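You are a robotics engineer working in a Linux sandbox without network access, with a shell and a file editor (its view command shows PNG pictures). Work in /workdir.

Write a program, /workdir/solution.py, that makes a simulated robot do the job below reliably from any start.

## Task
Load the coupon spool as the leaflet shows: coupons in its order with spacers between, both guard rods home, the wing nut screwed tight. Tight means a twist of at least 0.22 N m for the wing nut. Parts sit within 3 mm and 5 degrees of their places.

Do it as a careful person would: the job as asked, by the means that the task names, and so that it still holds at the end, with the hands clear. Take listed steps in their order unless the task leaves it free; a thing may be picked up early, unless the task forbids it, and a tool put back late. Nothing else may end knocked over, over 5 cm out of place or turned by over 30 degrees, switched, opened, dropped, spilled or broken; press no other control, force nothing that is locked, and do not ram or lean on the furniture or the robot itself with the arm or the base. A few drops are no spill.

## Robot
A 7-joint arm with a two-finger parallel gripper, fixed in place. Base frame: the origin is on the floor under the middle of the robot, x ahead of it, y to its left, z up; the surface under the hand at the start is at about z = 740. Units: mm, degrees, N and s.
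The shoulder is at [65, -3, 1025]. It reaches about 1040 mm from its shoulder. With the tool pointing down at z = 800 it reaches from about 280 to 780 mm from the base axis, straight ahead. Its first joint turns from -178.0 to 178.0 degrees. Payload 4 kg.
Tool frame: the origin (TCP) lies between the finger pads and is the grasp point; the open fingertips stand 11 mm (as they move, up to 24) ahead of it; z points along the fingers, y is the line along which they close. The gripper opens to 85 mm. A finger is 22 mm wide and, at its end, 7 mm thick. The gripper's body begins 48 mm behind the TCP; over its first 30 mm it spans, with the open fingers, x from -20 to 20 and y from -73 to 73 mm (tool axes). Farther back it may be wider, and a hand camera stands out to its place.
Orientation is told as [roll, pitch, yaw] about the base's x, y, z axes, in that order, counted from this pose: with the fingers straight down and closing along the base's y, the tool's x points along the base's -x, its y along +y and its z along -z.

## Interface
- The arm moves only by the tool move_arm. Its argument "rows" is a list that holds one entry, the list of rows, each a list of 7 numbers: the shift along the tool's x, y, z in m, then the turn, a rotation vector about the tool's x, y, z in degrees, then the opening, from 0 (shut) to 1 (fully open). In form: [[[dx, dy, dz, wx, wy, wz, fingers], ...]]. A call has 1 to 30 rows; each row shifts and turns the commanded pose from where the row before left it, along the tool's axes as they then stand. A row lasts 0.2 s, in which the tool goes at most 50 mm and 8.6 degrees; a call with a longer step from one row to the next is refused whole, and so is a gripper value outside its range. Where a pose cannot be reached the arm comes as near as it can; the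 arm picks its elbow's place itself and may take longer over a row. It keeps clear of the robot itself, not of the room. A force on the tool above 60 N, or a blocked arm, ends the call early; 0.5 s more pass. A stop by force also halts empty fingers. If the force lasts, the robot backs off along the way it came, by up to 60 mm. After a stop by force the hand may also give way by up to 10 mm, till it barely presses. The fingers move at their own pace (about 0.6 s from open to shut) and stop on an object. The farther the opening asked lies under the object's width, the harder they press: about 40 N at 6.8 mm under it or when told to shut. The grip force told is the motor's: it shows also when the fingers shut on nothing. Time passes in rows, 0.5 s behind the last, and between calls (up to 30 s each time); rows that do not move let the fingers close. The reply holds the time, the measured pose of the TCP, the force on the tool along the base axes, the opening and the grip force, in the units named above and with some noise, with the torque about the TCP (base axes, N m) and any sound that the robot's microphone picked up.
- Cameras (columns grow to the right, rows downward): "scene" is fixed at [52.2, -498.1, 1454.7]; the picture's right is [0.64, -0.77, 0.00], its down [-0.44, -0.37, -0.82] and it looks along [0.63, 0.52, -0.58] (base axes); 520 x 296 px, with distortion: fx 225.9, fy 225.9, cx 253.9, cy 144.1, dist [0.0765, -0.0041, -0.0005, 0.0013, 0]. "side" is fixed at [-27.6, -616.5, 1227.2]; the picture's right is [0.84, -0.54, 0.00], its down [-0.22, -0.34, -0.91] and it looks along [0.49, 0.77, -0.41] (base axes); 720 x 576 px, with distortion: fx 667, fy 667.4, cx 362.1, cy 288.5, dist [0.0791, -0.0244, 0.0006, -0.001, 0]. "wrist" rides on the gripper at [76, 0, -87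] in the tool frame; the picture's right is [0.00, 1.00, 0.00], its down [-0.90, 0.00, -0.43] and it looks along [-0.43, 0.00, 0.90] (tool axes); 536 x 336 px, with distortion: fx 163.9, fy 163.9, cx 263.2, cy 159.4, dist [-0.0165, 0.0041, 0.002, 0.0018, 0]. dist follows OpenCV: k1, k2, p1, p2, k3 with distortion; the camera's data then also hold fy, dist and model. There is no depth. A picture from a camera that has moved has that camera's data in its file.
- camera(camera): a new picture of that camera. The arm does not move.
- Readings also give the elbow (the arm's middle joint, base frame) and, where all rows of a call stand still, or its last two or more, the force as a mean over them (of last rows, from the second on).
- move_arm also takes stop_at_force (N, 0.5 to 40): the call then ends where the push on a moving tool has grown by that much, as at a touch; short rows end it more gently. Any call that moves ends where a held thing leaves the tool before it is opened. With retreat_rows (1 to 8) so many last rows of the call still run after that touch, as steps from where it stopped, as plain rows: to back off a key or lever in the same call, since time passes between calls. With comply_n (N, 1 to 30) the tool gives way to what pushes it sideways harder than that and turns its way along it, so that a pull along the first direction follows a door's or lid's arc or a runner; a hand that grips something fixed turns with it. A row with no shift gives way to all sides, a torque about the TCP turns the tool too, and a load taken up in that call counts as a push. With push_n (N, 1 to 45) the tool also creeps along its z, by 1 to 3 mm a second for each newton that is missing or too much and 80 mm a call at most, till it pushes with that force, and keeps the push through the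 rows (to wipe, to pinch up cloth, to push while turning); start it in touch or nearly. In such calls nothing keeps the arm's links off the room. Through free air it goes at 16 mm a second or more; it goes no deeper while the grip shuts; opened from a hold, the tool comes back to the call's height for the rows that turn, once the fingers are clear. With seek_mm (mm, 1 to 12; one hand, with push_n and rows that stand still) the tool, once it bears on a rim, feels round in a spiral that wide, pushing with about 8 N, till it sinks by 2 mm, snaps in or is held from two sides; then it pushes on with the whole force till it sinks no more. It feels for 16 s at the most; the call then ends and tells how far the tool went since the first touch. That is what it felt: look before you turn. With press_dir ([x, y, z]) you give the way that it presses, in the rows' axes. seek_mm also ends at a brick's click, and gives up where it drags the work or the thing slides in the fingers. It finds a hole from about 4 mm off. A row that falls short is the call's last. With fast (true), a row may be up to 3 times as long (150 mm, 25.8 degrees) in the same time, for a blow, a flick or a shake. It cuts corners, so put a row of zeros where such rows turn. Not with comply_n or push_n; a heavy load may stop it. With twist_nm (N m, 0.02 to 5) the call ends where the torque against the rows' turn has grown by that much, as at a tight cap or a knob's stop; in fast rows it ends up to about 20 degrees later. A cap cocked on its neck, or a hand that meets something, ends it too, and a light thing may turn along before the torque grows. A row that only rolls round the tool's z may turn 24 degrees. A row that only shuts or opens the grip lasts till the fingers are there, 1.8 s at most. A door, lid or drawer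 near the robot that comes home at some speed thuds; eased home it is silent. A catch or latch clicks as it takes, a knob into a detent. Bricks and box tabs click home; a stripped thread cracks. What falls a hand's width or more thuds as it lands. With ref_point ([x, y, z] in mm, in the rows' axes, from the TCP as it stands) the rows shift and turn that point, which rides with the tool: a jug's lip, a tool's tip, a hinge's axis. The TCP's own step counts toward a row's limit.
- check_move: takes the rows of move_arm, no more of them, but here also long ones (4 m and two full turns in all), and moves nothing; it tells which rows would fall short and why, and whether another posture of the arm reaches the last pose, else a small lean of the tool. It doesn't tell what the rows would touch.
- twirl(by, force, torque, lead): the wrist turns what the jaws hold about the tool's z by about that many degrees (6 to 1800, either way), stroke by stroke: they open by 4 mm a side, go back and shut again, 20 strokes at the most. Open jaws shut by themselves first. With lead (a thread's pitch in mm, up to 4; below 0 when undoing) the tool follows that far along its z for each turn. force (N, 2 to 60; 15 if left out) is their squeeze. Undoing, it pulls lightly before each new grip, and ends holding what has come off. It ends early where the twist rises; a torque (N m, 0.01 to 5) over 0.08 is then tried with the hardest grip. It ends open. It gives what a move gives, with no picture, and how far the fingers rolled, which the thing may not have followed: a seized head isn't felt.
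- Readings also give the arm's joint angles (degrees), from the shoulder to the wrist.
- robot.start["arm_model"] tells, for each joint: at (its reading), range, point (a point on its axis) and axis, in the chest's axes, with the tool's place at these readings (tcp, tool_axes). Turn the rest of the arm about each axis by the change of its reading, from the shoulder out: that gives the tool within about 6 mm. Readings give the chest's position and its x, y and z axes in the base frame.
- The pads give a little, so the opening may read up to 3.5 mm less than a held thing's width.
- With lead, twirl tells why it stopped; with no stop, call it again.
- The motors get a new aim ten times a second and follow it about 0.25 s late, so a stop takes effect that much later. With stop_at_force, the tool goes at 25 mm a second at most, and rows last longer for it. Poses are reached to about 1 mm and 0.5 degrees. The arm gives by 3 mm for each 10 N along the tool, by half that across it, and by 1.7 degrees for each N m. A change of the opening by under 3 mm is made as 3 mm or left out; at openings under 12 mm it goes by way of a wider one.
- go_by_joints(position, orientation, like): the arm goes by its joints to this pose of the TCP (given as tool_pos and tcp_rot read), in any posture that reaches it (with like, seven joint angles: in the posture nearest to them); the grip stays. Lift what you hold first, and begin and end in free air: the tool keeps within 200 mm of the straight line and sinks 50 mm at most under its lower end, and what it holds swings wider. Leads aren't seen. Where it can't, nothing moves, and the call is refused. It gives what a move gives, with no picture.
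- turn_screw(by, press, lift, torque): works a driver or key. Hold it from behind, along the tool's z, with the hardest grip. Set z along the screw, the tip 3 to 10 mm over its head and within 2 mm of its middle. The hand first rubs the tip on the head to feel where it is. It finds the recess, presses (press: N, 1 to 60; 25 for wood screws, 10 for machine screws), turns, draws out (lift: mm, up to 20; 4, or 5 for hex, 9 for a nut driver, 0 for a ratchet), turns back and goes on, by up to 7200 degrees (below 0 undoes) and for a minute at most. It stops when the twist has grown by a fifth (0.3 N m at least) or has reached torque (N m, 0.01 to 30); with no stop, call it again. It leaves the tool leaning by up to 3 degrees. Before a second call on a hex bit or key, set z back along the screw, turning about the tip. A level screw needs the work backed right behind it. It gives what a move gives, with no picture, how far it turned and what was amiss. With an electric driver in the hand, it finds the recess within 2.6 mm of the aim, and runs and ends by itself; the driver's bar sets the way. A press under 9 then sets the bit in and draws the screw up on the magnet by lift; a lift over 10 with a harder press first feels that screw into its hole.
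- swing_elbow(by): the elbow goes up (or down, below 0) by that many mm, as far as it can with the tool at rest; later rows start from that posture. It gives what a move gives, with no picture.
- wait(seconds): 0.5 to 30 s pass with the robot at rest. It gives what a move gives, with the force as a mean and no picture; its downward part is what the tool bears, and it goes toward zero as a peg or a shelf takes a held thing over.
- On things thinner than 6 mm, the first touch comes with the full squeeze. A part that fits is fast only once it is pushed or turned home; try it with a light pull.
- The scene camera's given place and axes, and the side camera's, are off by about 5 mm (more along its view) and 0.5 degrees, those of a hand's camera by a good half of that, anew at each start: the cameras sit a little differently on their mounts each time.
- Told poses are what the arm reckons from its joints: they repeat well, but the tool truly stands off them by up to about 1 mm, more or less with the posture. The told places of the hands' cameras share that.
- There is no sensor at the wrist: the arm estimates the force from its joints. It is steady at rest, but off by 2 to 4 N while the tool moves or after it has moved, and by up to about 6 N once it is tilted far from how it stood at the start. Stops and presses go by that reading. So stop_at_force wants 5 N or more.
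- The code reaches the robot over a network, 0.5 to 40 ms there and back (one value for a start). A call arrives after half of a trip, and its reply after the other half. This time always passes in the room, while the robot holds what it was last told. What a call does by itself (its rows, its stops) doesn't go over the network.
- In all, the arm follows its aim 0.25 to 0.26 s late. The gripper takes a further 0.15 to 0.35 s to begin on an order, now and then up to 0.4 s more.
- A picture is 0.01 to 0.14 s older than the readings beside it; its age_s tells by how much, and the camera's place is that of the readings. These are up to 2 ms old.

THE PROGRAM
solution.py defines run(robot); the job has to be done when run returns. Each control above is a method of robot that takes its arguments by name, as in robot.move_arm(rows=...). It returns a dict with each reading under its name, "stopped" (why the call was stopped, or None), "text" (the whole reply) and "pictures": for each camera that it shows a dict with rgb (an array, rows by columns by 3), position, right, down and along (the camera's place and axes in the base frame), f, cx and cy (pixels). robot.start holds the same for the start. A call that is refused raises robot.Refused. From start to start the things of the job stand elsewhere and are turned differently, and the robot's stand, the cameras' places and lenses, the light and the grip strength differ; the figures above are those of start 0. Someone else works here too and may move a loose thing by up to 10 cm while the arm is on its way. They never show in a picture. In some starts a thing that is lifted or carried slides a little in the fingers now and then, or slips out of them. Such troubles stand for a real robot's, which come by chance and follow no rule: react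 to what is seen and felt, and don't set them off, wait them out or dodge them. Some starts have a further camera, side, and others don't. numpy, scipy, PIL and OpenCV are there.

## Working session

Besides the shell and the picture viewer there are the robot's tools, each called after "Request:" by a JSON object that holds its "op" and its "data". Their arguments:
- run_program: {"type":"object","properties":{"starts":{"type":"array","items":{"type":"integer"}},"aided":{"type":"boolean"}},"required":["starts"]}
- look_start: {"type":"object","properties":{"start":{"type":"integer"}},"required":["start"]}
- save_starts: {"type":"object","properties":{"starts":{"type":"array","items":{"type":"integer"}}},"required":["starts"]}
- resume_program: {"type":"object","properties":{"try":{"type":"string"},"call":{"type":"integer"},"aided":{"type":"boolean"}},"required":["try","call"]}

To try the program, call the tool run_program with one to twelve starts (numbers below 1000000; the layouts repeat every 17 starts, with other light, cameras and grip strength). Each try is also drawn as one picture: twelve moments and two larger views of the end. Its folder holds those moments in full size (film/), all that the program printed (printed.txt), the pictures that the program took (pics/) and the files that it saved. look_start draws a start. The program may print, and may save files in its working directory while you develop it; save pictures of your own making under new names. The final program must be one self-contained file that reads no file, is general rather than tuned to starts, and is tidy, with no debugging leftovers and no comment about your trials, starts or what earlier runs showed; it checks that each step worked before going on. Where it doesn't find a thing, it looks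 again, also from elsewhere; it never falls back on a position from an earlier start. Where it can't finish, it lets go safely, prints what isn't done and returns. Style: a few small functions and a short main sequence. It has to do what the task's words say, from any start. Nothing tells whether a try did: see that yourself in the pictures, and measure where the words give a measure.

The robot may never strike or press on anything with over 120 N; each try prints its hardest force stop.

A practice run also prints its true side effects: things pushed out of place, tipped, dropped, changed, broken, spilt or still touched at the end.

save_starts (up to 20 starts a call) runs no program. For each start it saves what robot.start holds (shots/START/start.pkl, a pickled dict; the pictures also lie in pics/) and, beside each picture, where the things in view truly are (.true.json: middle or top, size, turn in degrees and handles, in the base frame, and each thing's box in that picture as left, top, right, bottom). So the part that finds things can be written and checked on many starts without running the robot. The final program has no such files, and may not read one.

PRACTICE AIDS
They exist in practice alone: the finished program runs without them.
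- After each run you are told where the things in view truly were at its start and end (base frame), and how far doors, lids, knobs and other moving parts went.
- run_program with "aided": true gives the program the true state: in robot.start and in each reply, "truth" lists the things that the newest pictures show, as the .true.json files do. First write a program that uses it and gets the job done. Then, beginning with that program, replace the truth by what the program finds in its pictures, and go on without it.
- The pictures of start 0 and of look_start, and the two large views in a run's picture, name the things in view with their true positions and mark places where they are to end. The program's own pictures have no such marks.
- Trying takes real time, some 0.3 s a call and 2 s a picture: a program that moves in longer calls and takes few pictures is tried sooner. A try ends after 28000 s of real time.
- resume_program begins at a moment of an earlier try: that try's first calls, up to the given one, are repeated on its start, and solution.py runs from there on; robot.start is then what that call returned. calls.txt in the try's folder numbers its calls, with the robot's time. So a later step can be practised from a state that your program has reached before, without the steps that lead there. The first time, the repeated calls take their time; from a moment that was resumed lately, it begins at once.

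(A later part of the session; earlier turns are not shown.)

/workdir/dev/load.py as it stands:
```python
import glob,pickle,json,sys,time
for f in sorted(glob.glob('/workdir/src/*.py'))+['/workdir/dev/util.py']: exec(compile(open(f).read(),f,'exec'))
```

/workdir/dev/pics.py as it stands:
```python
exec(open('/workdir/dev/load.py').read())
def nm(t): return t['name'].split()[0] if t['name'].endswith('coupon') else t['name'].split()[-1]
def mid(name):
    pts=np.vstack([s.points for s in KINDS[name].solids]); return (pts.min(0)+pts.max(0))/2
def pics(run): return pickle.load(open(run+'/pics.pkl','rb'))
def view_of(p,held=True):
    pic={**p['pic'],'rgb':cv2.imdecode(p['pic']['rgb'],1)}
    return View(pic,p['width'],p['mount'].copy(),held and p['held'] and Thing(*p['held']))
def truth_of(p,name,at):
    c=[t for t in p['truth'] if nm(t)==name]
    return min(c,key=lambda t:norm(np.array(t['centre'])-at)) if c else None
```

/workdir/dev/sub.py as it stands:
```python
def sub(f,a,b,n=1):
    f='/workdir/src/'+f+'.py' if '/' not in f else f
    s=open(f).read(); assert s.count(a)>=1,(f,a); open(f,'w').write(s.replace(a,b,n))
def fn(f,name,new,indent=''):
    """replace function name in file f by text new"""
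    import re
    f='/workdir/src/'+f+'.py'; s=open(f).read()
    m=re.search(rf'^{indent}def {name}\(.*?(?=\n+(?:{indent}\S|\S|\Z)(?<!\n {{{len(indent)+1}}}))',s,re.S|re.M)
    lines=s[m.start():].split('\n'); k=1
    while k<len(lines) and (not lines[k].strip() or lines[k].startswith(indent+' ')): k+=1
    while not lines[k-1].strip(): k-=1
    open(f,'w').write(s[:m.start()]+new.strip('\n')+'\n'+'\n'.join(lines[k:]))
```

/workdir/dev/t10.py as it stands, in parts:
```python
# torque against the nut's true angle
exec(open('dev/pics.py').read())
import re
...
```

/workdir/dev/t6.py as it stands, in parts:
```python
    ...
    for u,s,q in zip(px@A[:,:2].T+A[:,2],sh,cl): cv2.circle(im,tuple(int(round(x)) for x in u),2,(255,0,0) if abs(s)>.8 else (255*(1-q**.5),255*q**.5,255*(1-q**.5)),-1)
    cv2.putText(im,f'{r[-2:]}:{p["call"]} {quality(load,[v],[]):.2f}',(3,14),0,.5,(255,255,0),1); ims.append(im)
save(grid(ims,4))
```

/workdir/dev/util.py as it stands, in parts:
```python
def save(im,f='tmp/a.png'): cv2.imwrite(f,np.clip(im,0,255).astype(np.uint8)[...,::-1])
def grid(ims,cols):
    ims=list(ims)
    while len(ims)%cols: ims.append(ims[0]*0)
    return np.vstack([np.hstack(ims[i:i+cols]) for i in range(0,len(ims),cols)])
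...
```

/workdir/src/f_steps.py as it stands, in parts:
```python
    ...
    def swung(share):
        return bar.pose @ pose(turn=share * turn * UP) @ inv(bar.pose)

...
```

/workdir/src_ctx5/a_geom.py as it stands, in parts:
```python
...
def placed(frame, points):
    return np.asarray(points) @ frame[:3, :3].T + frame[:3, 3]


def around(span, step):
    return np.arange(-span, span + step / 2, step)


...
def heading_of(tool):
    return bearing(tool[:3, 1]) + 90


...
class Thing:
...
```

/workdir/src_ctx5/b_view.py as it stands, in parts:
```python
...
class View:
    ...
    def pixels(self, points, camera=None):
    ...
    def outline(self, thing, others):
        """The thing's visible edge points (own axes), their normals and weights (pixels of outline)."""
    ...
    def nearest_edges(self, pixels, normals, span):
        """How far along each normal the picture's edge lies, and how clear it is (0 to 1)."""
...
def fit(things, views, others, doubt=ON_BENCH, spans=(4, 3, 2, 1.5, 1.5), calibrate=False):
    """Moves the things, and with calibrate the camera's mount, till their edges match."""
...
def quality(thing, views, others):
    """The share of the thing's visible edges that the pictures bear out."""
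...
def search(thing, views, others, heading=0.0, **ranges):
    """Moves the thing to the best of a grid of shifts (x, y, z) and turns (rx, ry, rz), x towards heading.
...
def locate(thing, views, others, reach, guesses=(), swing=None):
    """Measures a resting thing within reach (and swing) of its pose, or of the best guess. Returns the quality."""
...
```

```bash
cd /workdir && awk -F'[][]' '$2>=248 && $2<=412' runs/034_start69/log.txt | grep -v -E 'mv .* w 85|swing' | cut -c1-210 | grep -v -E '^\[(2[5-7][0-9]|3[3-5][0-9])\] +mv' | head -190
```

```text
[248]     wait T [-0.55, 0.07, -0.15] F [-0.6, 3.5, 2.2]
[248] PRINT DROP rod at [ 648.  288. 1083.] from base [180. -81.]
[248] PRINT Trouble with the rod: staged
[249]     mv 1  [647.6, 288.1, 1083.0] [-0.3, 16.1, -156.9] F [-0.6, 3.5, 2.2] T -0.15 w 30.0 0.0 j [24, 38, -5, 49, 4, 78, -5] t 383.1 
[249] > survey 1
[271] found base[468, 370, 740] board[335, 585, 740] holder[762, 244, 740] leaflet[693, 531, 740] 
[280] found nut[576, 356, 740] rod[773, 215, 874] rod[608, 410, 747]L 
[280] > fit_part rod True
[280] > confirm rod
[282]   q base 0.77 at [467.23 369.31 740.  ] tilt 0.0 yaw -125.7 err [-0.77  0.31  6.75] true tilt 0 yaw 54.0 
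[282]   q bar 0.87 at [467.39 368.96 865.5 ] tilt 0.0 yaw -125.7 err [ 0.39 -0.04 -0.49] true tilt 0 yaw -126.0 
[282]   q rod 0.57 at [429.36 324.06 875.5 ] tilt 0.2 yaw -125.8 err [-203.74  -34.75   72.5 ] true tilt 88 yaw 32.0 
[285]   q base 0.90 at [467.66 369.37 740.  ] tilt 0.0 yaw -125.9 err [-0.34  0.37  6.75] true tilt 0 yaw 54.0 
[285]   q bar 0.91 at [466.69 369.17 865.5 ] tilt 0.0 yaw -125.6 err [-0.31  0.17 -0.49] true tilt 0 yaw -126.0 
[285]   q rod 0.35 at [428.28 317.34 875.5 ] tilt 0.4 yaw -126.3 err [-204.38  -41.47   72.5 ] true tilt 88 yaw 32.0 
[285] < confirm False
[285] > straighten_rod
[286]   q rod 0.28 at [423.7  323.37 887.5 ] tilt 0.4 yaw -126.2 err [-208.97  -35.44   84.5 ] true tilt 88 yaw 32.0 
[286] < straighten_rod False
[286] > pick rod
[286] > plan_grip rod
[286] < plan_grip (16, array([0., 0., 9.]), 180, 0, 16, 0)
[287]     mv 9  [596.6, 412.6, 944.6] [0.1, 0.1, -57.4] F [-1.0, 2.7, -0.9] T -0.11 w 56.4 0.0 j [35, 60, -13, 27, 11, 93, 82] t 454.2 
[288]   q rod 0.69 at [606.65 409.64 746.59] tilt 80.7 yaw -153.5 err [-1.28  0.28 -8.62] true tilt 88 yaw 32.0 
[288]   q rod 0.69 at [606.66 409.66 746.59] tilt 80.3 yaw -153.5 err [-1.3   0.37 -9.04] true tilt 88 yaw 32.0 
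[288]   q base 0.90 at [467.67 368.88 740.  ] tilt 0.0 yaw -125.8 err [-0.33 -0.11  6.75] true tilt 0 yaw 54.0 
[288]   q holder 0.81 at [761.59 243.45 740.  ] tilt 0.0 yaw -72.3 no truth 
[289]     mv 6  [602.5, 417.6, 796.9] [0.0, 0.2, -63.5] F [-1.6, 3.3, 1.0] T 0.01 w 32.4 0.1 j [34, 66, -12, 41, 11, 74, 75] t 458.2 
[290]   q rod 0.65 at [607.19 409.9  746.59] tilt 79.2 yaw -153.7 err [ -1.1    0.65 -10.07] true tilt 88 yaw 32.0 
[290]   q rod 0.58 at [606.91 410.24 749.56] tilt 97.0 yaw -154.8 err [-2.    0.05 10.49] true tilt 88 yaw 32.0 
[291]     mv 2  [602.9, 417.9, 793.2] [0.0, 0.2, -63.4] F [-2.7, 3.0, 0.5] T 0.06 w 32.4 0.0 j [34, 67, -12, 41, 11, 73, 75] t 460.4 
[292]     mv 7 {'stop_at_force': 7} [603.2, 417.9, 765.0] [0.0, 0.2, -63.4] F [-1.1, 2.7, 1.5] T 0.02 w 32.4 0.1 j [34, 69, -12, 42, 11, 70, 75] t 462.3 
[293]     mv 1  [603.3, 417.9, 765.1] [0.0, 0.2, -63.9] F [-0.8, 2.9, 1.1] T 0.02 w 15.6 31.3 j [34, 69, -12, 42, 11, 70, 74] t 464.2 
[294]     mv 7  [602.6, 418.2, 810.9] [0.0, 0.3, -63.9] F [-1.1, 1.8, -0.5] T -0.09 w 15.6 30.6 j [34, 66, -12, 40, 11, 75, 74] t 466.1 
[294] > rearrange
[295]     mv 18  [620.0, 120.5, 814.4] [0.0, -8.1, -89.9] F [-0.9, 0.6, -0.9] T 0.01 w 15.6 30.5 j [14, 50, -3, 74, 12, 59, 67] t 472.0 
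[296]     mv 11 {'stop_at_force': 7} [619.5, 120.0, 768.9] [0.0, -8.1, -89.9] F [0.8, 2.2, -0.1] T 0.0 w 15.6 30.8 j [14, 54, -3, 75, 13, 54, 66] t 474.8 
[296] > let_go
[297]     mv 1  [619.6, 120.0, 769.1] [0.0, -8.1, -89.9] F [0.8, 2.2, 0.5] T 0.0 w 28.3 0.0 j [14, 54, -3, 75, 13, 54, 66] t 475.7 
[298]     mv 4  [620.0, 120.1, 799.1] [0.0, -8.0, -89.9] F [-0.3, 2.0, 2.6] T -0.03 w 28.3 0.0 j [14, 51, -4, 74, 12, 57, 66] t 477.1 
[298] < rearrange Thing(name='rod', pose=array([[ -1.  ,   0.01,  -0.  , 619.98],
[298] > pick rod
[298] > plan_grip rod
[298] < plan_grip (16, array([0., 0., 9.]), 0, 56, 16, 0)
[299]     mv 30  [619.8, 309.6, 946.8] [0.0, 13.9, 89.9] F [0.0, 0.7, 1.6] T 0.11 w 56.4 0.0 j [41, 61, 32, 29, -15, 100, -115] t 485.9 
[300]     mv 9  [619.7, 127.2, 945.5] [0.3, 56.0, 90.2] F [-0.3, 4.0, 0.1] T 0.14 w 56.4 0.1 j [48, 68, 48, 44, 8, 99, -107] t 488.3 
[302]   q rod 0.65 at [622.   108.04 751.71] tilt 86.2 yaw 179.5 err [-0.5   0.16  1.92] true tilt 88 yaw 136.0 
[302]   q rod 0.65 at [622.01 107.6  746.59] tilt 79.6 yaw 179.2 err [-0.76  0.54 -9.7 ] true tilt 88 yaw 136.0 
[303]     mv 6  [622.5, 126.8, 799.5] [0.5, 56.2, 89.7] F [0.6, 3.8, 1.7] T 0.11 w 32.4 0.0 j [42, 78, 26, 43, 21, 93, -124] t 492.9 
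[304]   q rod 0.57 at [620.74 108.6  751.71] tilt 85.7 yaw -179.6 err [-0.85  0.76  1.48] true tilt 88 yaw 136.0 
[304]   q rod 0.58 at [622.14 107.65 746.59] tilt 78.6 yaw 179.1 err [ -0.7    0.77 -10.63] true tilt 88 yaw 136.0 
[305]     mv 2  [620.5, 127.3, 796.7] [-0.4, 56.1, 90.0] F [1.0, 4.0, 2.8] T 0.12 w 32.4 0.1 j [43, 77, 26, 46, 22, 90, -125] t 494.8 
[306]     mv 7 {'stop_at_force': 7} [620.8, 127.3, 768.2] [-0.4, 56.1, 90.0] F [-0.4, 2.8, 3.1] T 0.18 w 32.4 0.0 j [42, 79, 24, 44, 22, 90, -127] t 496.7 
[307]     mv 1  [620.8, 127.3, 768.1] [-0.4, 56.1, 90.0] F [-0.6, 2.8, 3.1] T 0.17 w 16.1 19.0 j [42, 79, 24, 44, 22, 90, -127] t 498.1 
[308]     mv 7  [620.6, 127.3, 813.1] [-0.4, 56.1, 90.0] F [0.7, 2.4, 1.5] T -0.04 w 16.1 19.1 j [43, 75, 25, 46, 23, 91, -125] t 500.0 
[308] > line_up (0, 0)
[309]     mv 26  [469.7, 358.5, 1075.1] [-0.4, -29.5, 158.8] F [0.5, -0.9, 0.8] T -0.07 w 16.1 19.3 j [25, 49, -12, 33, -17, 114, -60] t 505.9 
[310]   q base 0.93 at [466.69 369.88 740.  ] tilt 0.0 yaw -125.9 err [-1.31  0.88  6.75] true tilt 0 yaw 54.0 
[310]   q bar 0.89 at [466.47 369.02 865.5 ] tilt 0.0 yaw -125.5 err [-0.53  0.02 -0.49] true tilt 0 yaw -126.0 
[310]   q rod 0.86 at [ 454.78  363.93 1055.63] tilt 0.6 yaw -110.9 err [ 0.36 -0.8   0.64] true tilt 2 yaw 160.0 HELD
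[310]   q rod 0.87 at [ 455.56  363.62 1055.97] tilt 0.5 yaw -110.9 err [ 0.91 -1.02  0.97] true tilt 2 yaw 160.0 HELD
[311]     mv 3  [445.9, 313.3, 1046.4] [-0.1, -30.1, 158.7] F [-0.6, -1.6, 0.2] T -0.19 w 16.1 19.6 j [20, 42, -14, 54, -15, 103, -54] t 507.6 
[312]     mv 3  [446.7, 312.6, 1032.5] [-0.2, -30.1, 158.7] F [-0.5, -1.8, 0.2] T -0.1 w 16.1 19.3 j [19, 42, -14, 56, -14, 101, -53] t 508.7 
[313]   q base 0.93 at [466.69 369.87 740.  ] tilt 0.0 yaw -125.9 err [-1.31  0.87  6.75] true tilt 0 yaw 54.0 
[313]   q bar 0.87 at [466.55 368.97 865.5 ] tilt 0.0 yaw -125.5 err [-0.45 -0.03 -0.49] true tilt 0 yaw -126.0 
[314]     mv 2  [447.0, 313.2, 1029.7] [-0.2, -30.1, 158.7] F [-0.3, -1.9, 0.2] T -0.12 w 16.1 18.5 j [19, 42, -14, 56, -14, 101, -53] t 510.1 
[314] < line_up 15
[314] > lower 15
[315]     mv 27 {'stop_at_force': 8} [446.7, 314.3, 904.4] [-0.1, -30.1, 158.7] F [2.2, 0.5, 1.0] T 0.01 w 16.1 19.2 j [19, 48, -13, 69, -13, 84, -47] t 516.6 
[315] < lower True
[315] > let_go
[316]     mv 1  [446.8, 314.3, 904.5] [-0.2, -30.1, 158.7] F [2.2, 0.5, 1.5] T 0.01 w 28.1 0.0 j [19, 48, -13, 69, -13, 84, -47] t 517.8 
[317]     mv 4  [446.7, 313.9, 934.8] [-0.2, -30.1, 158.7] F [1.1, 0.5, -0.5] T 0.0 w 28.1 0.0 j [19, 46, -13, 67, -14, 87, -48] t 519.1 
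[317] > confirm rod
[320]   q base 0.78 at [467.15 369.47 740.  ] tilt 0.0 yaw -125.7 err [-0.85  0.47  6.75] true tilt 0 yaw 54.0 
[320]   q bar 0.84 at [467.7  370.01 865.5 ] tilt 0.0 yaw -127.3 err [ 0.7   1.01 -0.49] true tilt 1 yaw -127.0 
[320]   q rod 0.98 at [431.31 321.22 875.5 ] tilt 0.8 yaw -125.8 err [-0.31 -0.51 -0.5 ] true tilt 1 yaw 160.0 
[320] < confirm True
[320] DONE rod again
[320] > fit_part rod False
[320] > pick rod
[320] > plan_grip rod
[320] < plan_grip (16, array([0., 0., 9.]), 0, 16, 16, 0)
[321]     mv 14  [768.9, 213.7, 946.7] [0.0, 16.0, -161.6] F [0.4, 1.5, 0.4] T -0.06 w 56.4 0.1 j [16, 54, -1, 40, 0, 69, 2] t 529.2 
[322]   q rod 0.90 at [773.47 214.49 874.  ] tilt 0.0 yaw -71.6 err [ 1.47 -0.5  -1.  ] true tilt 1 yaw 108.0 
[322]   q holder 0.51 at [757.29 243.51 740.  ] tilt 0.0 yaw -72.1 err [-3.71 -0.49 -0.  ] true tilt 0 yaw -72.0 
[323]     mv 2  [769.0, 212.9, 934.3] [0.0, 16.0, -161.6] F [0.0, 2.1, 0.9] T -0.15 w 32.4 0.0 j [16, 55, -1, 42, 0, 67, 2] t 530.8 
[324]   q rod 0.91 at [773.41 214.4  874.  ] tilt 0.0 yaw -71.6 err [ 1.4 -0.6 -1. ] true tilt 1 yaw 108.0 
[325]     mv 2  [769.0, 213.0, 930.3] [0.0, 16.0, -161.6] F [-0.3, 3.2, 1.7] T -0.09 w 32.4 0.1 j [16, 55, -1, 43, 0, 67, 2] t 531.8 
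[326]     mv 7 {'stop_at_force': 7} [769.4, 213.3, 902.1] [0.0, 16.0, -161.6] F [-1.5, 3.9, 1.8] T -0.21 w 32.4 0.0 j [16, 56, -1, 46, 0, 62, 2] t 533.8 
[327]     mv 1  [769.4, 213.3, 902.2] [0.0, 16.0, -161.6] F [-1.4, 4.0, 1.9] T -0.21 w 16.1 18.6 j [16, 56, -1, 46, 0, 62, 2] t 535.3 
[328]     mv 7  [768.7, 213.0, 946.9] [0.0, 16.0, -161.6] F [-0.7, 2.8, 0.2] T -0.23 w 16.1 18.8 j [16, 54, -1, 40, 0, 69, 2] t 537.3 
[328] > line_up (0, 0)
[329]     mv 18  [466.0, 479.4, 1083.4] [-0.8, 15.5, -140.9] F [0.2, 2.9, 0.7] T -0.02 w 16.1 18.6 j [48, 34, -5, 55, 6, 76, -14] t 541.5 
[330]   q base 0.93 at [467.51 368.85 740.  ] tilt 0.0 yaw -125.9 err [-0.5  -0.14  6.75] true tilt 0 yaw 54.0 
[330]   q bar 0.92 at [467.63 369.15 865.5 ] tilt 0.0 yaw -127.3 err [ 0.63  0.15 -0.49] true tilt 1 yaw -127.0 
[330]   q rod 0.96 at [ 469.24  481.99 1055.19] tilt 2.5 yaw -50.7 err [-0.23 -0.04 -0.76] true tilt 2 yaw 129.0 HELD
[330]   q rod 0.96 at [ 469.25  481.99 1055.2 ] tilt 2.5 yaw -50.8 err [-0.24 -0.05 -0.74] true tilt 2 yaw 129.0 HELD
[331]   TEXT ['heard: thud, thud']
[332]     wait T [-0.37, -0.2, -0.09] F [-0.6, 2.6, 1.9]
[332] PRINT DROP rod at [ 490.  435. 1064.] from base [22. 67.]
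[332] PRINT Trouble with the rod: staged
[333] > survey 1
[354] found base[468, 370, 740] board[335, 585, 740] holder[761, 244, 740] leaflet[693, 531, 740] 
[362] found nut[576, 356, 740] rod[614, 497, 748]L 
[362] > fit_part rod True
[362] > confirm rod
[364]   q base 0.88 at [467.42 369.04 740.  ] tilt 0.0 yaw -125.9 err [-0.58  0.04  6.75] true tilt 0 yaw 54.0 
[364]   q bar 0.91 at [466.93 368.31 865.5 ] tilt 0.0 yaw -128.9 err [-0.07 -0.69 -0.49] true tilt 2 yaw -129.0 
[364]   q rod 0.23 at [507.2  418.16 875.5 ] tilt 1.6 yaw -125.9 err [-56.76 -53.58  63.52] true tilt 95 yaw 110.0 
[367]   q base 0.81 at [467.96 368.69 740.  ] tilt 0.0 yaw -125.7 err [-0.04 -0.31  6.75] true tilt 0 yaw 54.0 
[367]   q bar 0.84 at [467.98 369.16 865.5 ] tilt 0.0 yaw -129.7 err [ 0.98  0.16 -0.49] true tilt 2 yaw -129.0 
[367]   q rod 0.24 at [508.65 417.68 875.5 ] tilt 1.9 yaw -125.6 err [-55.95 -54.32  63.53] true tilt 95 yaw 110.0 
[367] < confirm False
[367] > straighten_rod
[368]   q rod 0.21 at [502.92 422.65 887.49] tilt 1.9 yaw -123.9 err [-61.71 -49.4   75.52] true tilt 95 yaw 110.0 
[368] < straighten_rod False
[368] > turn_bar 0
[369]     mv 15  [429.4, 323.2, 920.3] [0.2, 0.0, -129.5] F [-1.6, -0.4, 0.4] T 0.03 w 54.0 0.2 j [42, 31, 1, 88, -1, 60, 10] t 616.9 
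[370]     mv 8 {'stop_at_force': 7} [429.5, 323.2, 890.3] [0.2, 0.0, -129.5] F [-1.0, -0.7, -0.1] T 0.19 w 54.0 0.1 j [42, 33, 1, 91, 0, 56, 10] t 619.1 
[371]     mv 11  [442.2, 313.6, 890.8] [0.1, 0.1, -126.0] F [-0.2, 1.9, 0.5] T 0.27 w 54.0 0.0 j [39, 34, 0, 90, 0, 56, 15] t 621.8 
[372]     mv 4  [432.9, 320.6, 891.0] [0.1, 0.1, -126.0] F [1.2, 1.2, 0.6] T 0.2 w 54.0 0.0 j [41, 33, 0, 91, 0, 56, 13] t 623.2 
[372] > pick rod
[372] > plan_grip rod
[372] < plan_grip (16, array([0., 0., 9.]), 180, 16, 16, 0)
[373]     mv 12  [617.7, 499.2, 947.4] [0.1, 15.9, -155.3] F [0.2, 2.5, 1.3] T -0.14 w 57.1 0.1 j [46, 57, 9, 34, -3, 74, -17] t 626.7 
[374]   q rod 0.61 at [614.53 496.33 747.69] tilt 87.3 yaw 115.2 err [ -0.01  -0.87 -10.  ] true tilt 95 yaw 110.0 
[374]   q rod 0.55 at [614.53 496.45 747.69] tilt 85.6 yaw 114.5 err [ -0.2   -0.07 -11.7 ] true tilt 95 yaw 110.0 
[374]   q base 0.96 at [467.51 368.83 740.  ] tilt 0.0 yaw -125.7 err [-0.49 -0.17  6.75] true tilt 0 yaw 54.0 
[375]     mv 6  [618.1, 498.1, 799.6] [0.0, 16.0, -154.8] F [-1.0, 1.5, -0.7] T -0.06 w 31.9 0.0 j [47, 63, 8, 49, -3, 53, -18] t 630.6 
[376]   q rod 0.61 at [614.62 496.27 747.69] tilt 86.8 yaw 116.9 err [  0.86  -2.46 -10.54] true tilt 95 yaw 110.0 
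[376]   q rod 0.61 at [614.59 496.26 747.69] tilt 87.2 yaw 116.9 err [  0.82  -2.49 -10.1 ] true tilt 95 yaw 110.0 
[377]     mv 2  [618.6, 498.4, 795.2] [0.0, 16.0, -153.4] F [-1.8, 1.4, 0.5] T -0.11 w 31.9 0.0 j [46, 63, 7, 49, -2, 52, -16] t 632.9 
[378]     mv 7 {'stop_at_force': 7} [618.5, 498.0, 767.8] [0.1, 15.9, -152.9] F [-1.6, 2.1, 1.3] T -0.13 w 31.9 0.1 j [46, 65, 7, 50, -2, 50, -16] t 634.9 
[379]     mv 1  [618.6, 497.9, 768.0] [0.1, 16.0, -152.9] F [-1.5, 2.1, 1.4] T -0.13 w 15.6 18.7 j [46, 65, 7, 50, -2, 49, -16] t 636.0 
[380]     mv 8  [628.6, 508.5, 816.5] [0.1, 15.9, -152.9] F [-1.6, 2.8, -0.2] T -0.08 w 15.6 19.1 j [46, 64, 7, 42, -2, 58, -15] t 638.1 
[380] > rearrange
[381]     mv 21  [619.9, 120.2, 815.5] [-0.3, 8.1, -90.0] F [-0.4, 0.3, 0.3] T 0.05 w 15.6 19.7 j [2, 49, -10, 78, 0, 53, 81] t 648.9 
[382]     mv 10 {'stop_at_force': 7} [620.0, 120.6, 770.2] [-0.3, 8.1, -90.0] F [1.2, 1.9, 0.2] T 0.1 w 15.6 19.5 j [2, 53, -10, 79, 0, 48, 82] t 651.4 
[382] > let_go
[383]     mv 1  [620.0, 120.6, 770.3] [-0.3, 8.1, -90.0] F [1.2, 1.9, 0.8] T 0.1 w 27.6 0.1 j [2, 52, -10, 79, 0, 48, 82] t 652.6 
[384]     mv 4  [620.1, 120.4, 801.0] [-0.3, 8.1, -90.0] F [-0.8, 0.7, 1.2] T -0.1 w 27.6 0.2 j [2, 50, -11, 78, 0, 51, 81] t 653.9 
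[384] < rearrange Thing(name='rod', pose=array([[ -1.  ,   0.01,   0.  , 619.61],
[384] > pick rod
[384] > plan_grip rod
[384] < plan_grip (16, array([0., 0., 9.]), 0, 56, 16, 0)
[385]     mv 30  [618.2, 312.6, 947.1] [0.2, 13.7, 89.7] F [1.5, 2.3, 1.0] T -0.08 w 56.9 0.1 j [41, 61, 32, 28, -16, 101, -115] t 661.8 
[386]     mv 9  [619.3, 131.3, 945.0] [0.4, 56.0, 89.9] F [-0.3, 2.0, 1.5] T 0.08 w 56.9 0.1 j [48, 69, 48, 42, 8, 100, -107] t 664.1 
[388]   q rod 0.65 at [619.04 111.01 751.15] tilt 92.4 yaw 179.6 err [-0.34 -0.94  7.55] true tilt 88 yaw -178.0 
[388]   q rod 0.71 at [618.97 110.55 747.69] tilt 86.9 yaw 179.5 err [-0.5  -1.37 -1.39] true tilt 88 yaw -178.0 
[389]     mv 6  [619.2, 130.1, 797.9] [0.4, 56.0, 89.9] F [-0.7, 1.5, 1.8] T 0.2 w 31.7 0.0 j [42, 77, 26, 44, 22, 92, -125] t 668.9 
[390]   q rod 0.49 at [619.96 111.51 751.15] tilt 87.1 yaw -177.1 err [ 3.83 -0.34  2.22] true tilt 88 yaw -178.0 
[390]   q rod 0.51 at [620.03 110.69 746.59] tilt 79.9 yaw -177.2 err [ 3.77 -0.35 -9.44] true tilt 88 yaw -178.0 
[391]     mv 2  [619.0, 130.0, 795.3] [0.3, 56.0, 92.9] F [0.1, 1.2, 1.9] T 0.09 w 31.7 0.0 j [44, 76, 26, 49, 23, 88, -125] t 670.8 
[392]     mv 7 {'stop_at_force': 7} [619.1, 130.5, 767.1] [0.3, 56.0, 93.4] F [0.0, 2.3, 1.9] T 0.17 w 31.7 0.0 j [44, 78, 25, 48, 22, 86, -126] t 672.7 
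[393]     mv 1  [619.0, 130.5, 767.1] [0.4, 56.0, 93.4] F [-0.2, 2.4, 2.0] T 0.16 w 16.1 22.4 j [44, 78, 25, 48, 22, 86, -126] t 674.1 
[394]     mv 7  [619.1, 130.3, 812.1] [0.4, 55.9, 93.4] F [1.3, 1.8, -0.6] T 0.0 w 15.6 23.1 j [44, 74, 24, 50, 24, 88, -124] t 676.0 
[394] > line_up (0, 0)
[395]     mv 30  [481.4, 460.5, 1062.5] [0.3, 0.0, -131.8] F [0.5, 0.1, -0.7] T -0.01 w 15.6 22.7 j [45, 50, -10, 27, 8, 103, -2] t 682.7 
[396]     mv 21  [540.4, 427.4, 1074.7] [-0.3, -31.3, -36.1] F [-2.3, 2.8, -0.3] T -0.08 w 15.6 22.2 j [53, 50, -12, 33, 41, 100, 89] t 687.5 
[397]   q base 0.92 at [467.82 368.71 740.  ] tilt 0.0 yaw -126.1 err [-0.18 -0.29  6.75] true tilt 0 yaw 54.0 
[397]   q bar 0.86 at [467.54 368.73 865.5 ] tilt 0.0 yaw -124.3 err [ 0.54 -0.27 -0.49] true tilt 2 yaw -124.0 
[397]   q rod 0.42 at [ 554.43  418.19 1055.62] tilt 3.7 yaw 54.2 err [ 1.11 -3.29  0.74] true tilt 2 yaw 99.0 HELD
[397]   q rod 0.60 at [ 553.93  418.15 1056.75] tilt 20.8 yaw 54.4 err [ 14.58 -12.42   5.48] true tilt 2 yaw 99.0 HELD
[398]     mv 4  [491.3, 424.8, 1049.3] [-0.8, -11.6, -36.3] F [-0.8, 3.3, 0.2] T -0.01 w 15.6 22.6 j [43, 45, -21, 42, 26, 96, 88] t 689.4 
[399]     mv 3  [491.7, 424.8, 1035.7] [-0.9, -11.6, -36.3] F [-1.2, 2.3, 0.1] T -0.02 w 15.6 22.5 j [43, 45, -21, 44, 26, 94, 87] t 690.6 
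[400]   q base 0.87 at [467.87 368.55 740.  ] tilt 0.0 yaw -125.8 err [-0.13 -0.45  6.75] true tilt 0 yaw 54.0 
[400]   q bar 0.80 at [467.53 368.99 865.5 ] tilt 0.0 yaw -124.3 err [ 0.53 -0.01 -0.49] true tilt 2 yaw -124.0 
[401]     mv 2  [491.8, 424.7, 1032.5] [-0.8, -11.6, -36.3] F [-1.8, 2.0, 1.5] T 0.06 w 15.6 21.9 j [43, 45, -21, 45, 26, 93, 87] t 692.0 
[401] < line_up 180
[401] > lower 180
[402]     mv 27 {'stop_at_force': 8} [494.1, 423.6, 904.5] [-0.8, -11.7, -36.3] F [0.4, 2.7, 1.1] T 0.08 w 15.6 22.7 j [41, 49, -20, 62, 28, 74, 80] t 698.7 
[402] < lower True
[402] > let_go
[403]     mv 1  [494.2, 423.5, 904.5] [-0.8, -11.6, -36.3] F [0.4, 2.5, 1.0] T 0.08 w 27.6 0.1 j [41, 49, -20, 62, 28, 74, 80] t 699.9 
[404]     mv 4  [494.2, 423.3, 935.0] [-0.8, -11.6, -36.3] F [-0.9, 2.4, -0.2] T 0.04 w 27.6 0.0 j [41, 47, -20, 59, 27, 78, 82] t 701.2 
[404] > confirm rod
[406]   q base 0.70 at [467.4  368.98 740.  ] tilt 0.0 yaw -125.9 err [-0.6  -0.02  6.75] true tilt 0 yaw 54.0 
[406]   q bar 0.26 at [467.63 368.9  865.5 ] tilt 0.0 yaw -124.1 err [-0.37 -0.1  -0.49] true tilt 0 yaw -144.0 
[406]   q bar 0.77 at [468.27 368.63 865.5 ] tilt 0.0 yaw -144.1 err [ 0.27 -0.37 -0.49] true tilt 0 yaw -144.0 
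[406]   q rod 0.30 at [515.73 401.15 875.5 ] tilt 9.4 yaw -127.4 err [ 21.2  -22.24  -6.74] true tilt 20 yaw 96.0 
[409]   q base 0.77 at [467.64 368.35 740.  ] tilt 0.0 yaw -125.8 err [-0.36 -0.65  6.75] true tilt 0 yaw 54.0 
[409]   q bar 0.76 at [468.37 368.73 865.5 ] tilt 0.0 yaw -144.1 err [ 0.37 -0.27 -0.49] true tilt 0 yaw -144.0 
[409]   q rod 0.34 at [513.62 404.67 875.5 ] tilt 9.1 yaw -126.4 err [ 19.02 -19.14  -6.78] true tilt 20 yaw 96.0 
[409] < confirm False
[409] PRINT Trouble with the rod: the rod is not seen in its place
[409] > survey 2
```

```bash
cd /workdir && cat > dev/t11.py <<'E'
# raw pictures, enlarged, with held load drawn
exec(open('dev/pics.py').read())
ims=[]
for a in sys.argv[1:]:
    r,c=a.split(':'); p=[p for p in pics('runs/'+r) if p['call']>=int(c)][0]; v=view_of(p)
    im=np.ascontiguousarray(cv2.resize(v.rgb,None,fx=2.5,fy=2.5,interpolation=cv2.INTER_CUBIC))
    T=[Thing(*t) for t in p['things']]
    for t in v.load+[t for t in T if t.name=='rod' and not t.upright]:
        for u in (v.pixels(placed(t.pose,v.outline(t,[])[0]))+.5)*2.5-.5: cv2.circle(im,tuple(int(round(x)) for x in u),0,(255,0,255),1)
    im=im[:760,330:1030].copy(); cv2.putText(im,f'{r[-2:]}:{p["call"]}',(3,14),0,.5,(255,255,0),1); ims.append(im)
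save(grid(ims,min(3,len(ims))))
E
python3 dev/t11.py 034_start69:310 034_start69:397 034_start69:290 034_start69:304 034_start69:376 034_start69:390
```

```text
(no output)
```

View /workdir/tmp/a.png

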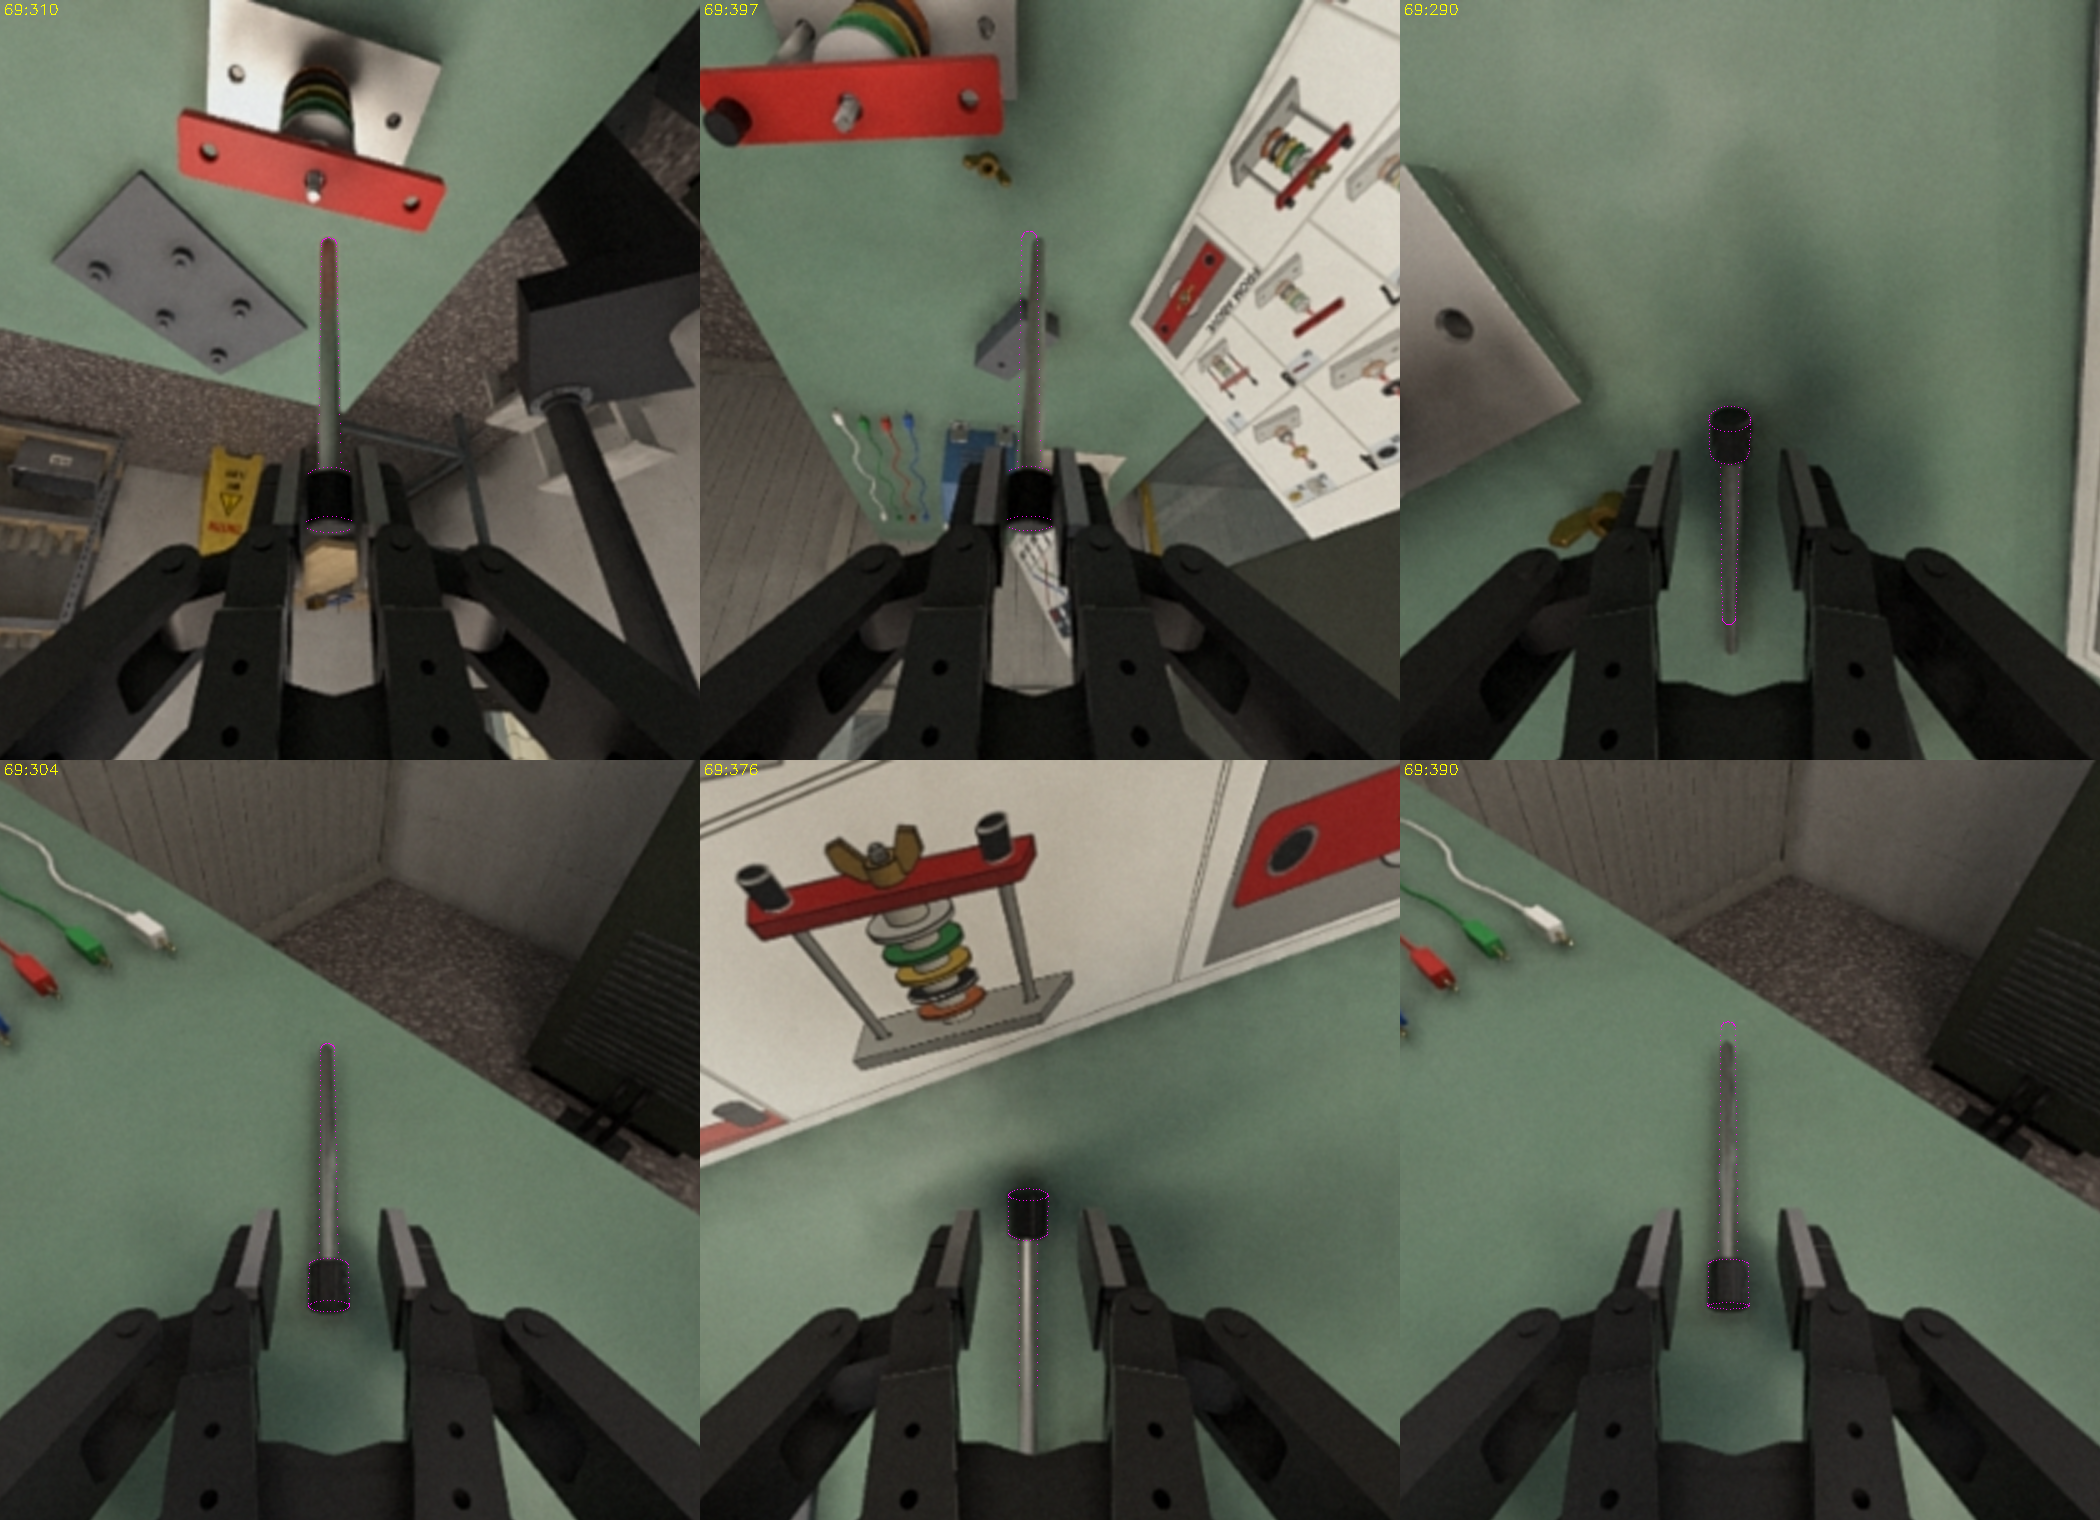

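```bash
cd /workdir && python3 - <<'E'
exec(open('dev/sub.py').read())
fn('f_steps','measure_load','''
def measure_load(cell, view):
    """Measures where the held part is in the hand; it may have slid down or swung. False if it is not made out."""
    load, heading, best = view.load[0], heading_of(view.tool), 0
    search(load, [view], [], heading, y=around(1, 0.5), rx=around(4, 0.25) if load.name == "rod" else [0])
    start = load.pose
    for ranges in ({"x": around(1, 0.5), "ry": around(2, 0.5)}, {"z": around(8, 0.5) - 4, "ry": around(20, 0.5)}):
        load.pose = start
        search(load, [view], [], heading, y=around(0.5, 0.5), **ranges)
        fit([load], [view], [], np.array([0.8, 0.8, 1.5, 2, 2, 2]), (2, 1.5, 1.5, 1.5))
        support = quality(load, [view], [])
        if best < 0.7 and support > max(best + 0.08, 0.45):
            cell.held.pose, best = inv(view.tool) @ load.pose, support
    return best > 0
''')
E
timeout 280 python3 dev/test_held.py 1 runs/034_* runs/035_* runs/033_start{79,77,82}; echo; timeout 280 python3 dev/test_held.py 5 runs/034_* runs/035_* runs/033_start{79,77,82}
```

```text
034_start69:310 True err [ 0.4 -0.8  0.6] tilt 0.6/2 0.3s  1.0  0.4  0.0  2.2
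034_start69:330 True err [-0.2 -0.  -0.7] tilt 2.5/2 0.2s  0.1  0.1  3.4  0.0
034_start69:397 True err [ 0.4 -0.5  0.7] tilt 2.5/2 0.2s  0.1  0.7  0.1  0.2
035_start70:297 True err [-0.1 -0.5 -0.9] tilt 1.7/1 0.2s  3.4  0.2  0.0  0.3
033_start79:450 True err [-0.8  0.9 -0.8] tilt 2.2/2 0.2s  5.4  0.2  0.0  0.3
033_start79:469 True err [-1.5  1.  -0.9] tilt 1.9/2 0.2s  0.3  0.1  7.2  0.1
033_start77:288 True err [ 0.3 -0.   0.9] tilt 1.9/1 0.2s  1.6  0.4  0.1  0.8
033_start77:307 True err [ 0.   0.9 -0. ] tilt 2.1/2 0.2s  0.1  0.1  2.9  0.0
033_start82:254 True err [-0.7  0.1 -1. ] tilt 2.6/2 0.2s  0.7  0.2  0.1  0.3
033_start82:320 True err [-0.7 -0.6 -0.2] tilt 0.8/1 0.2s  0.2  0.0  7.0  0.0

034_start69:310 True err [ 0.4 -0.8  0.6] tilt 0.7/2 0.2s  2.2  0.3  0.1  2.2
034_start69:330 True err [-0.3 -0.1 -0.7] tilt 2.6/2 0.2s  0.2  0.2  2.2  0.0
034_start69:397 True err [ 0.3 -0.4  0.7] tilt 2.4/2 0.2s  0.1  0.1  0.1  0.1
035_start70:297 True err [-0.2 -0.4 -0.9] tilt 1.7/1 0.2s  0.2  0.3  0.1  0.4
033_start79:450 True err [-0.8  0.9 -0.8] tilt 2.2/2 0.2s  0.5  0.3  0.0  0.4
033_start79:469 True err [-1.6  1.  -0.9] tilt 2.0/2 0.2s  0.4  0.3  0.1  0.1
033_start77:288 True err [ 0.2 -0.1  0.6] tilt 1.9/1 0.2s  0.8  0.4  0.1  0.7
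033_start77:307 True err [-0.   0.9 -0. ] tilt 2.2/2 0.2s  0.2  0.2  0.9  0.1
033_start82:254 True err [-0.7  0.1 -1. ] tilt 2.6/2 0.2s  0.8  0.3  0.0  0.5
033_start82:320 True err [-0.8 -0.7 -0.5] tilt 0.8/1 0.2s  0.2  0.1  0.0  0.1
```

```bash
cd /workdir && cat > dev/t12.py <<'E'
exec(open('dev/pics.py').read())
ims=[]
for a in sys.argv[1:]:
    r,c=a.split(':'); p=[p for p in pics('runs/'+r) if p['call']>=int(c)][0]; v=view_of(p)
    T=[Thing(*t) for t in p['things']]; t=[t for t in T if t.name=='rod' and not t.upright][0]
    locate(t,[v],T,3)
    c=v.pixels(placed(t.pose,[[0,0,-50]]))[0]; k=6; w,h=50,150
    A=np.array([[k,0,(w/2-c[0])*k],[0,k,(h/2-c[1])*k]]); im=np.ascontiguousarray(cv2.warpAffine(v.rgb,A,(w*k,h*k),flags=cv2.INTER_CUBIC)); ims.append(im.copy())
    pts,n,l=v.outline(t,T); px=v.pixels(placed(t.pose,pts)); sh,cl=v.nearest_edges(px,n,1.5)
    for u,s,q in zip(px@A[:,:2].T+A[:,2],sh,cl): cv2.circle(im,tuple(int(round(x)) for x in u),2,(255,0,0) if abs(s)>.8 else (255*(1-q**.5),255*q**.5,255*(1-q**.5)),-1)
    cv2.putText(im,f'{r[-2:]}:{p["call"]} {quality(t,[v],T):.2f}',(3,14),0,.5,(255,255,0),1); ims.append(im)
save(grid(ims,len(ims)))
E
python3 dev/t12.py 034_start69:304 034_start69:390 031_start68:557
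```

```text
(no output)
```

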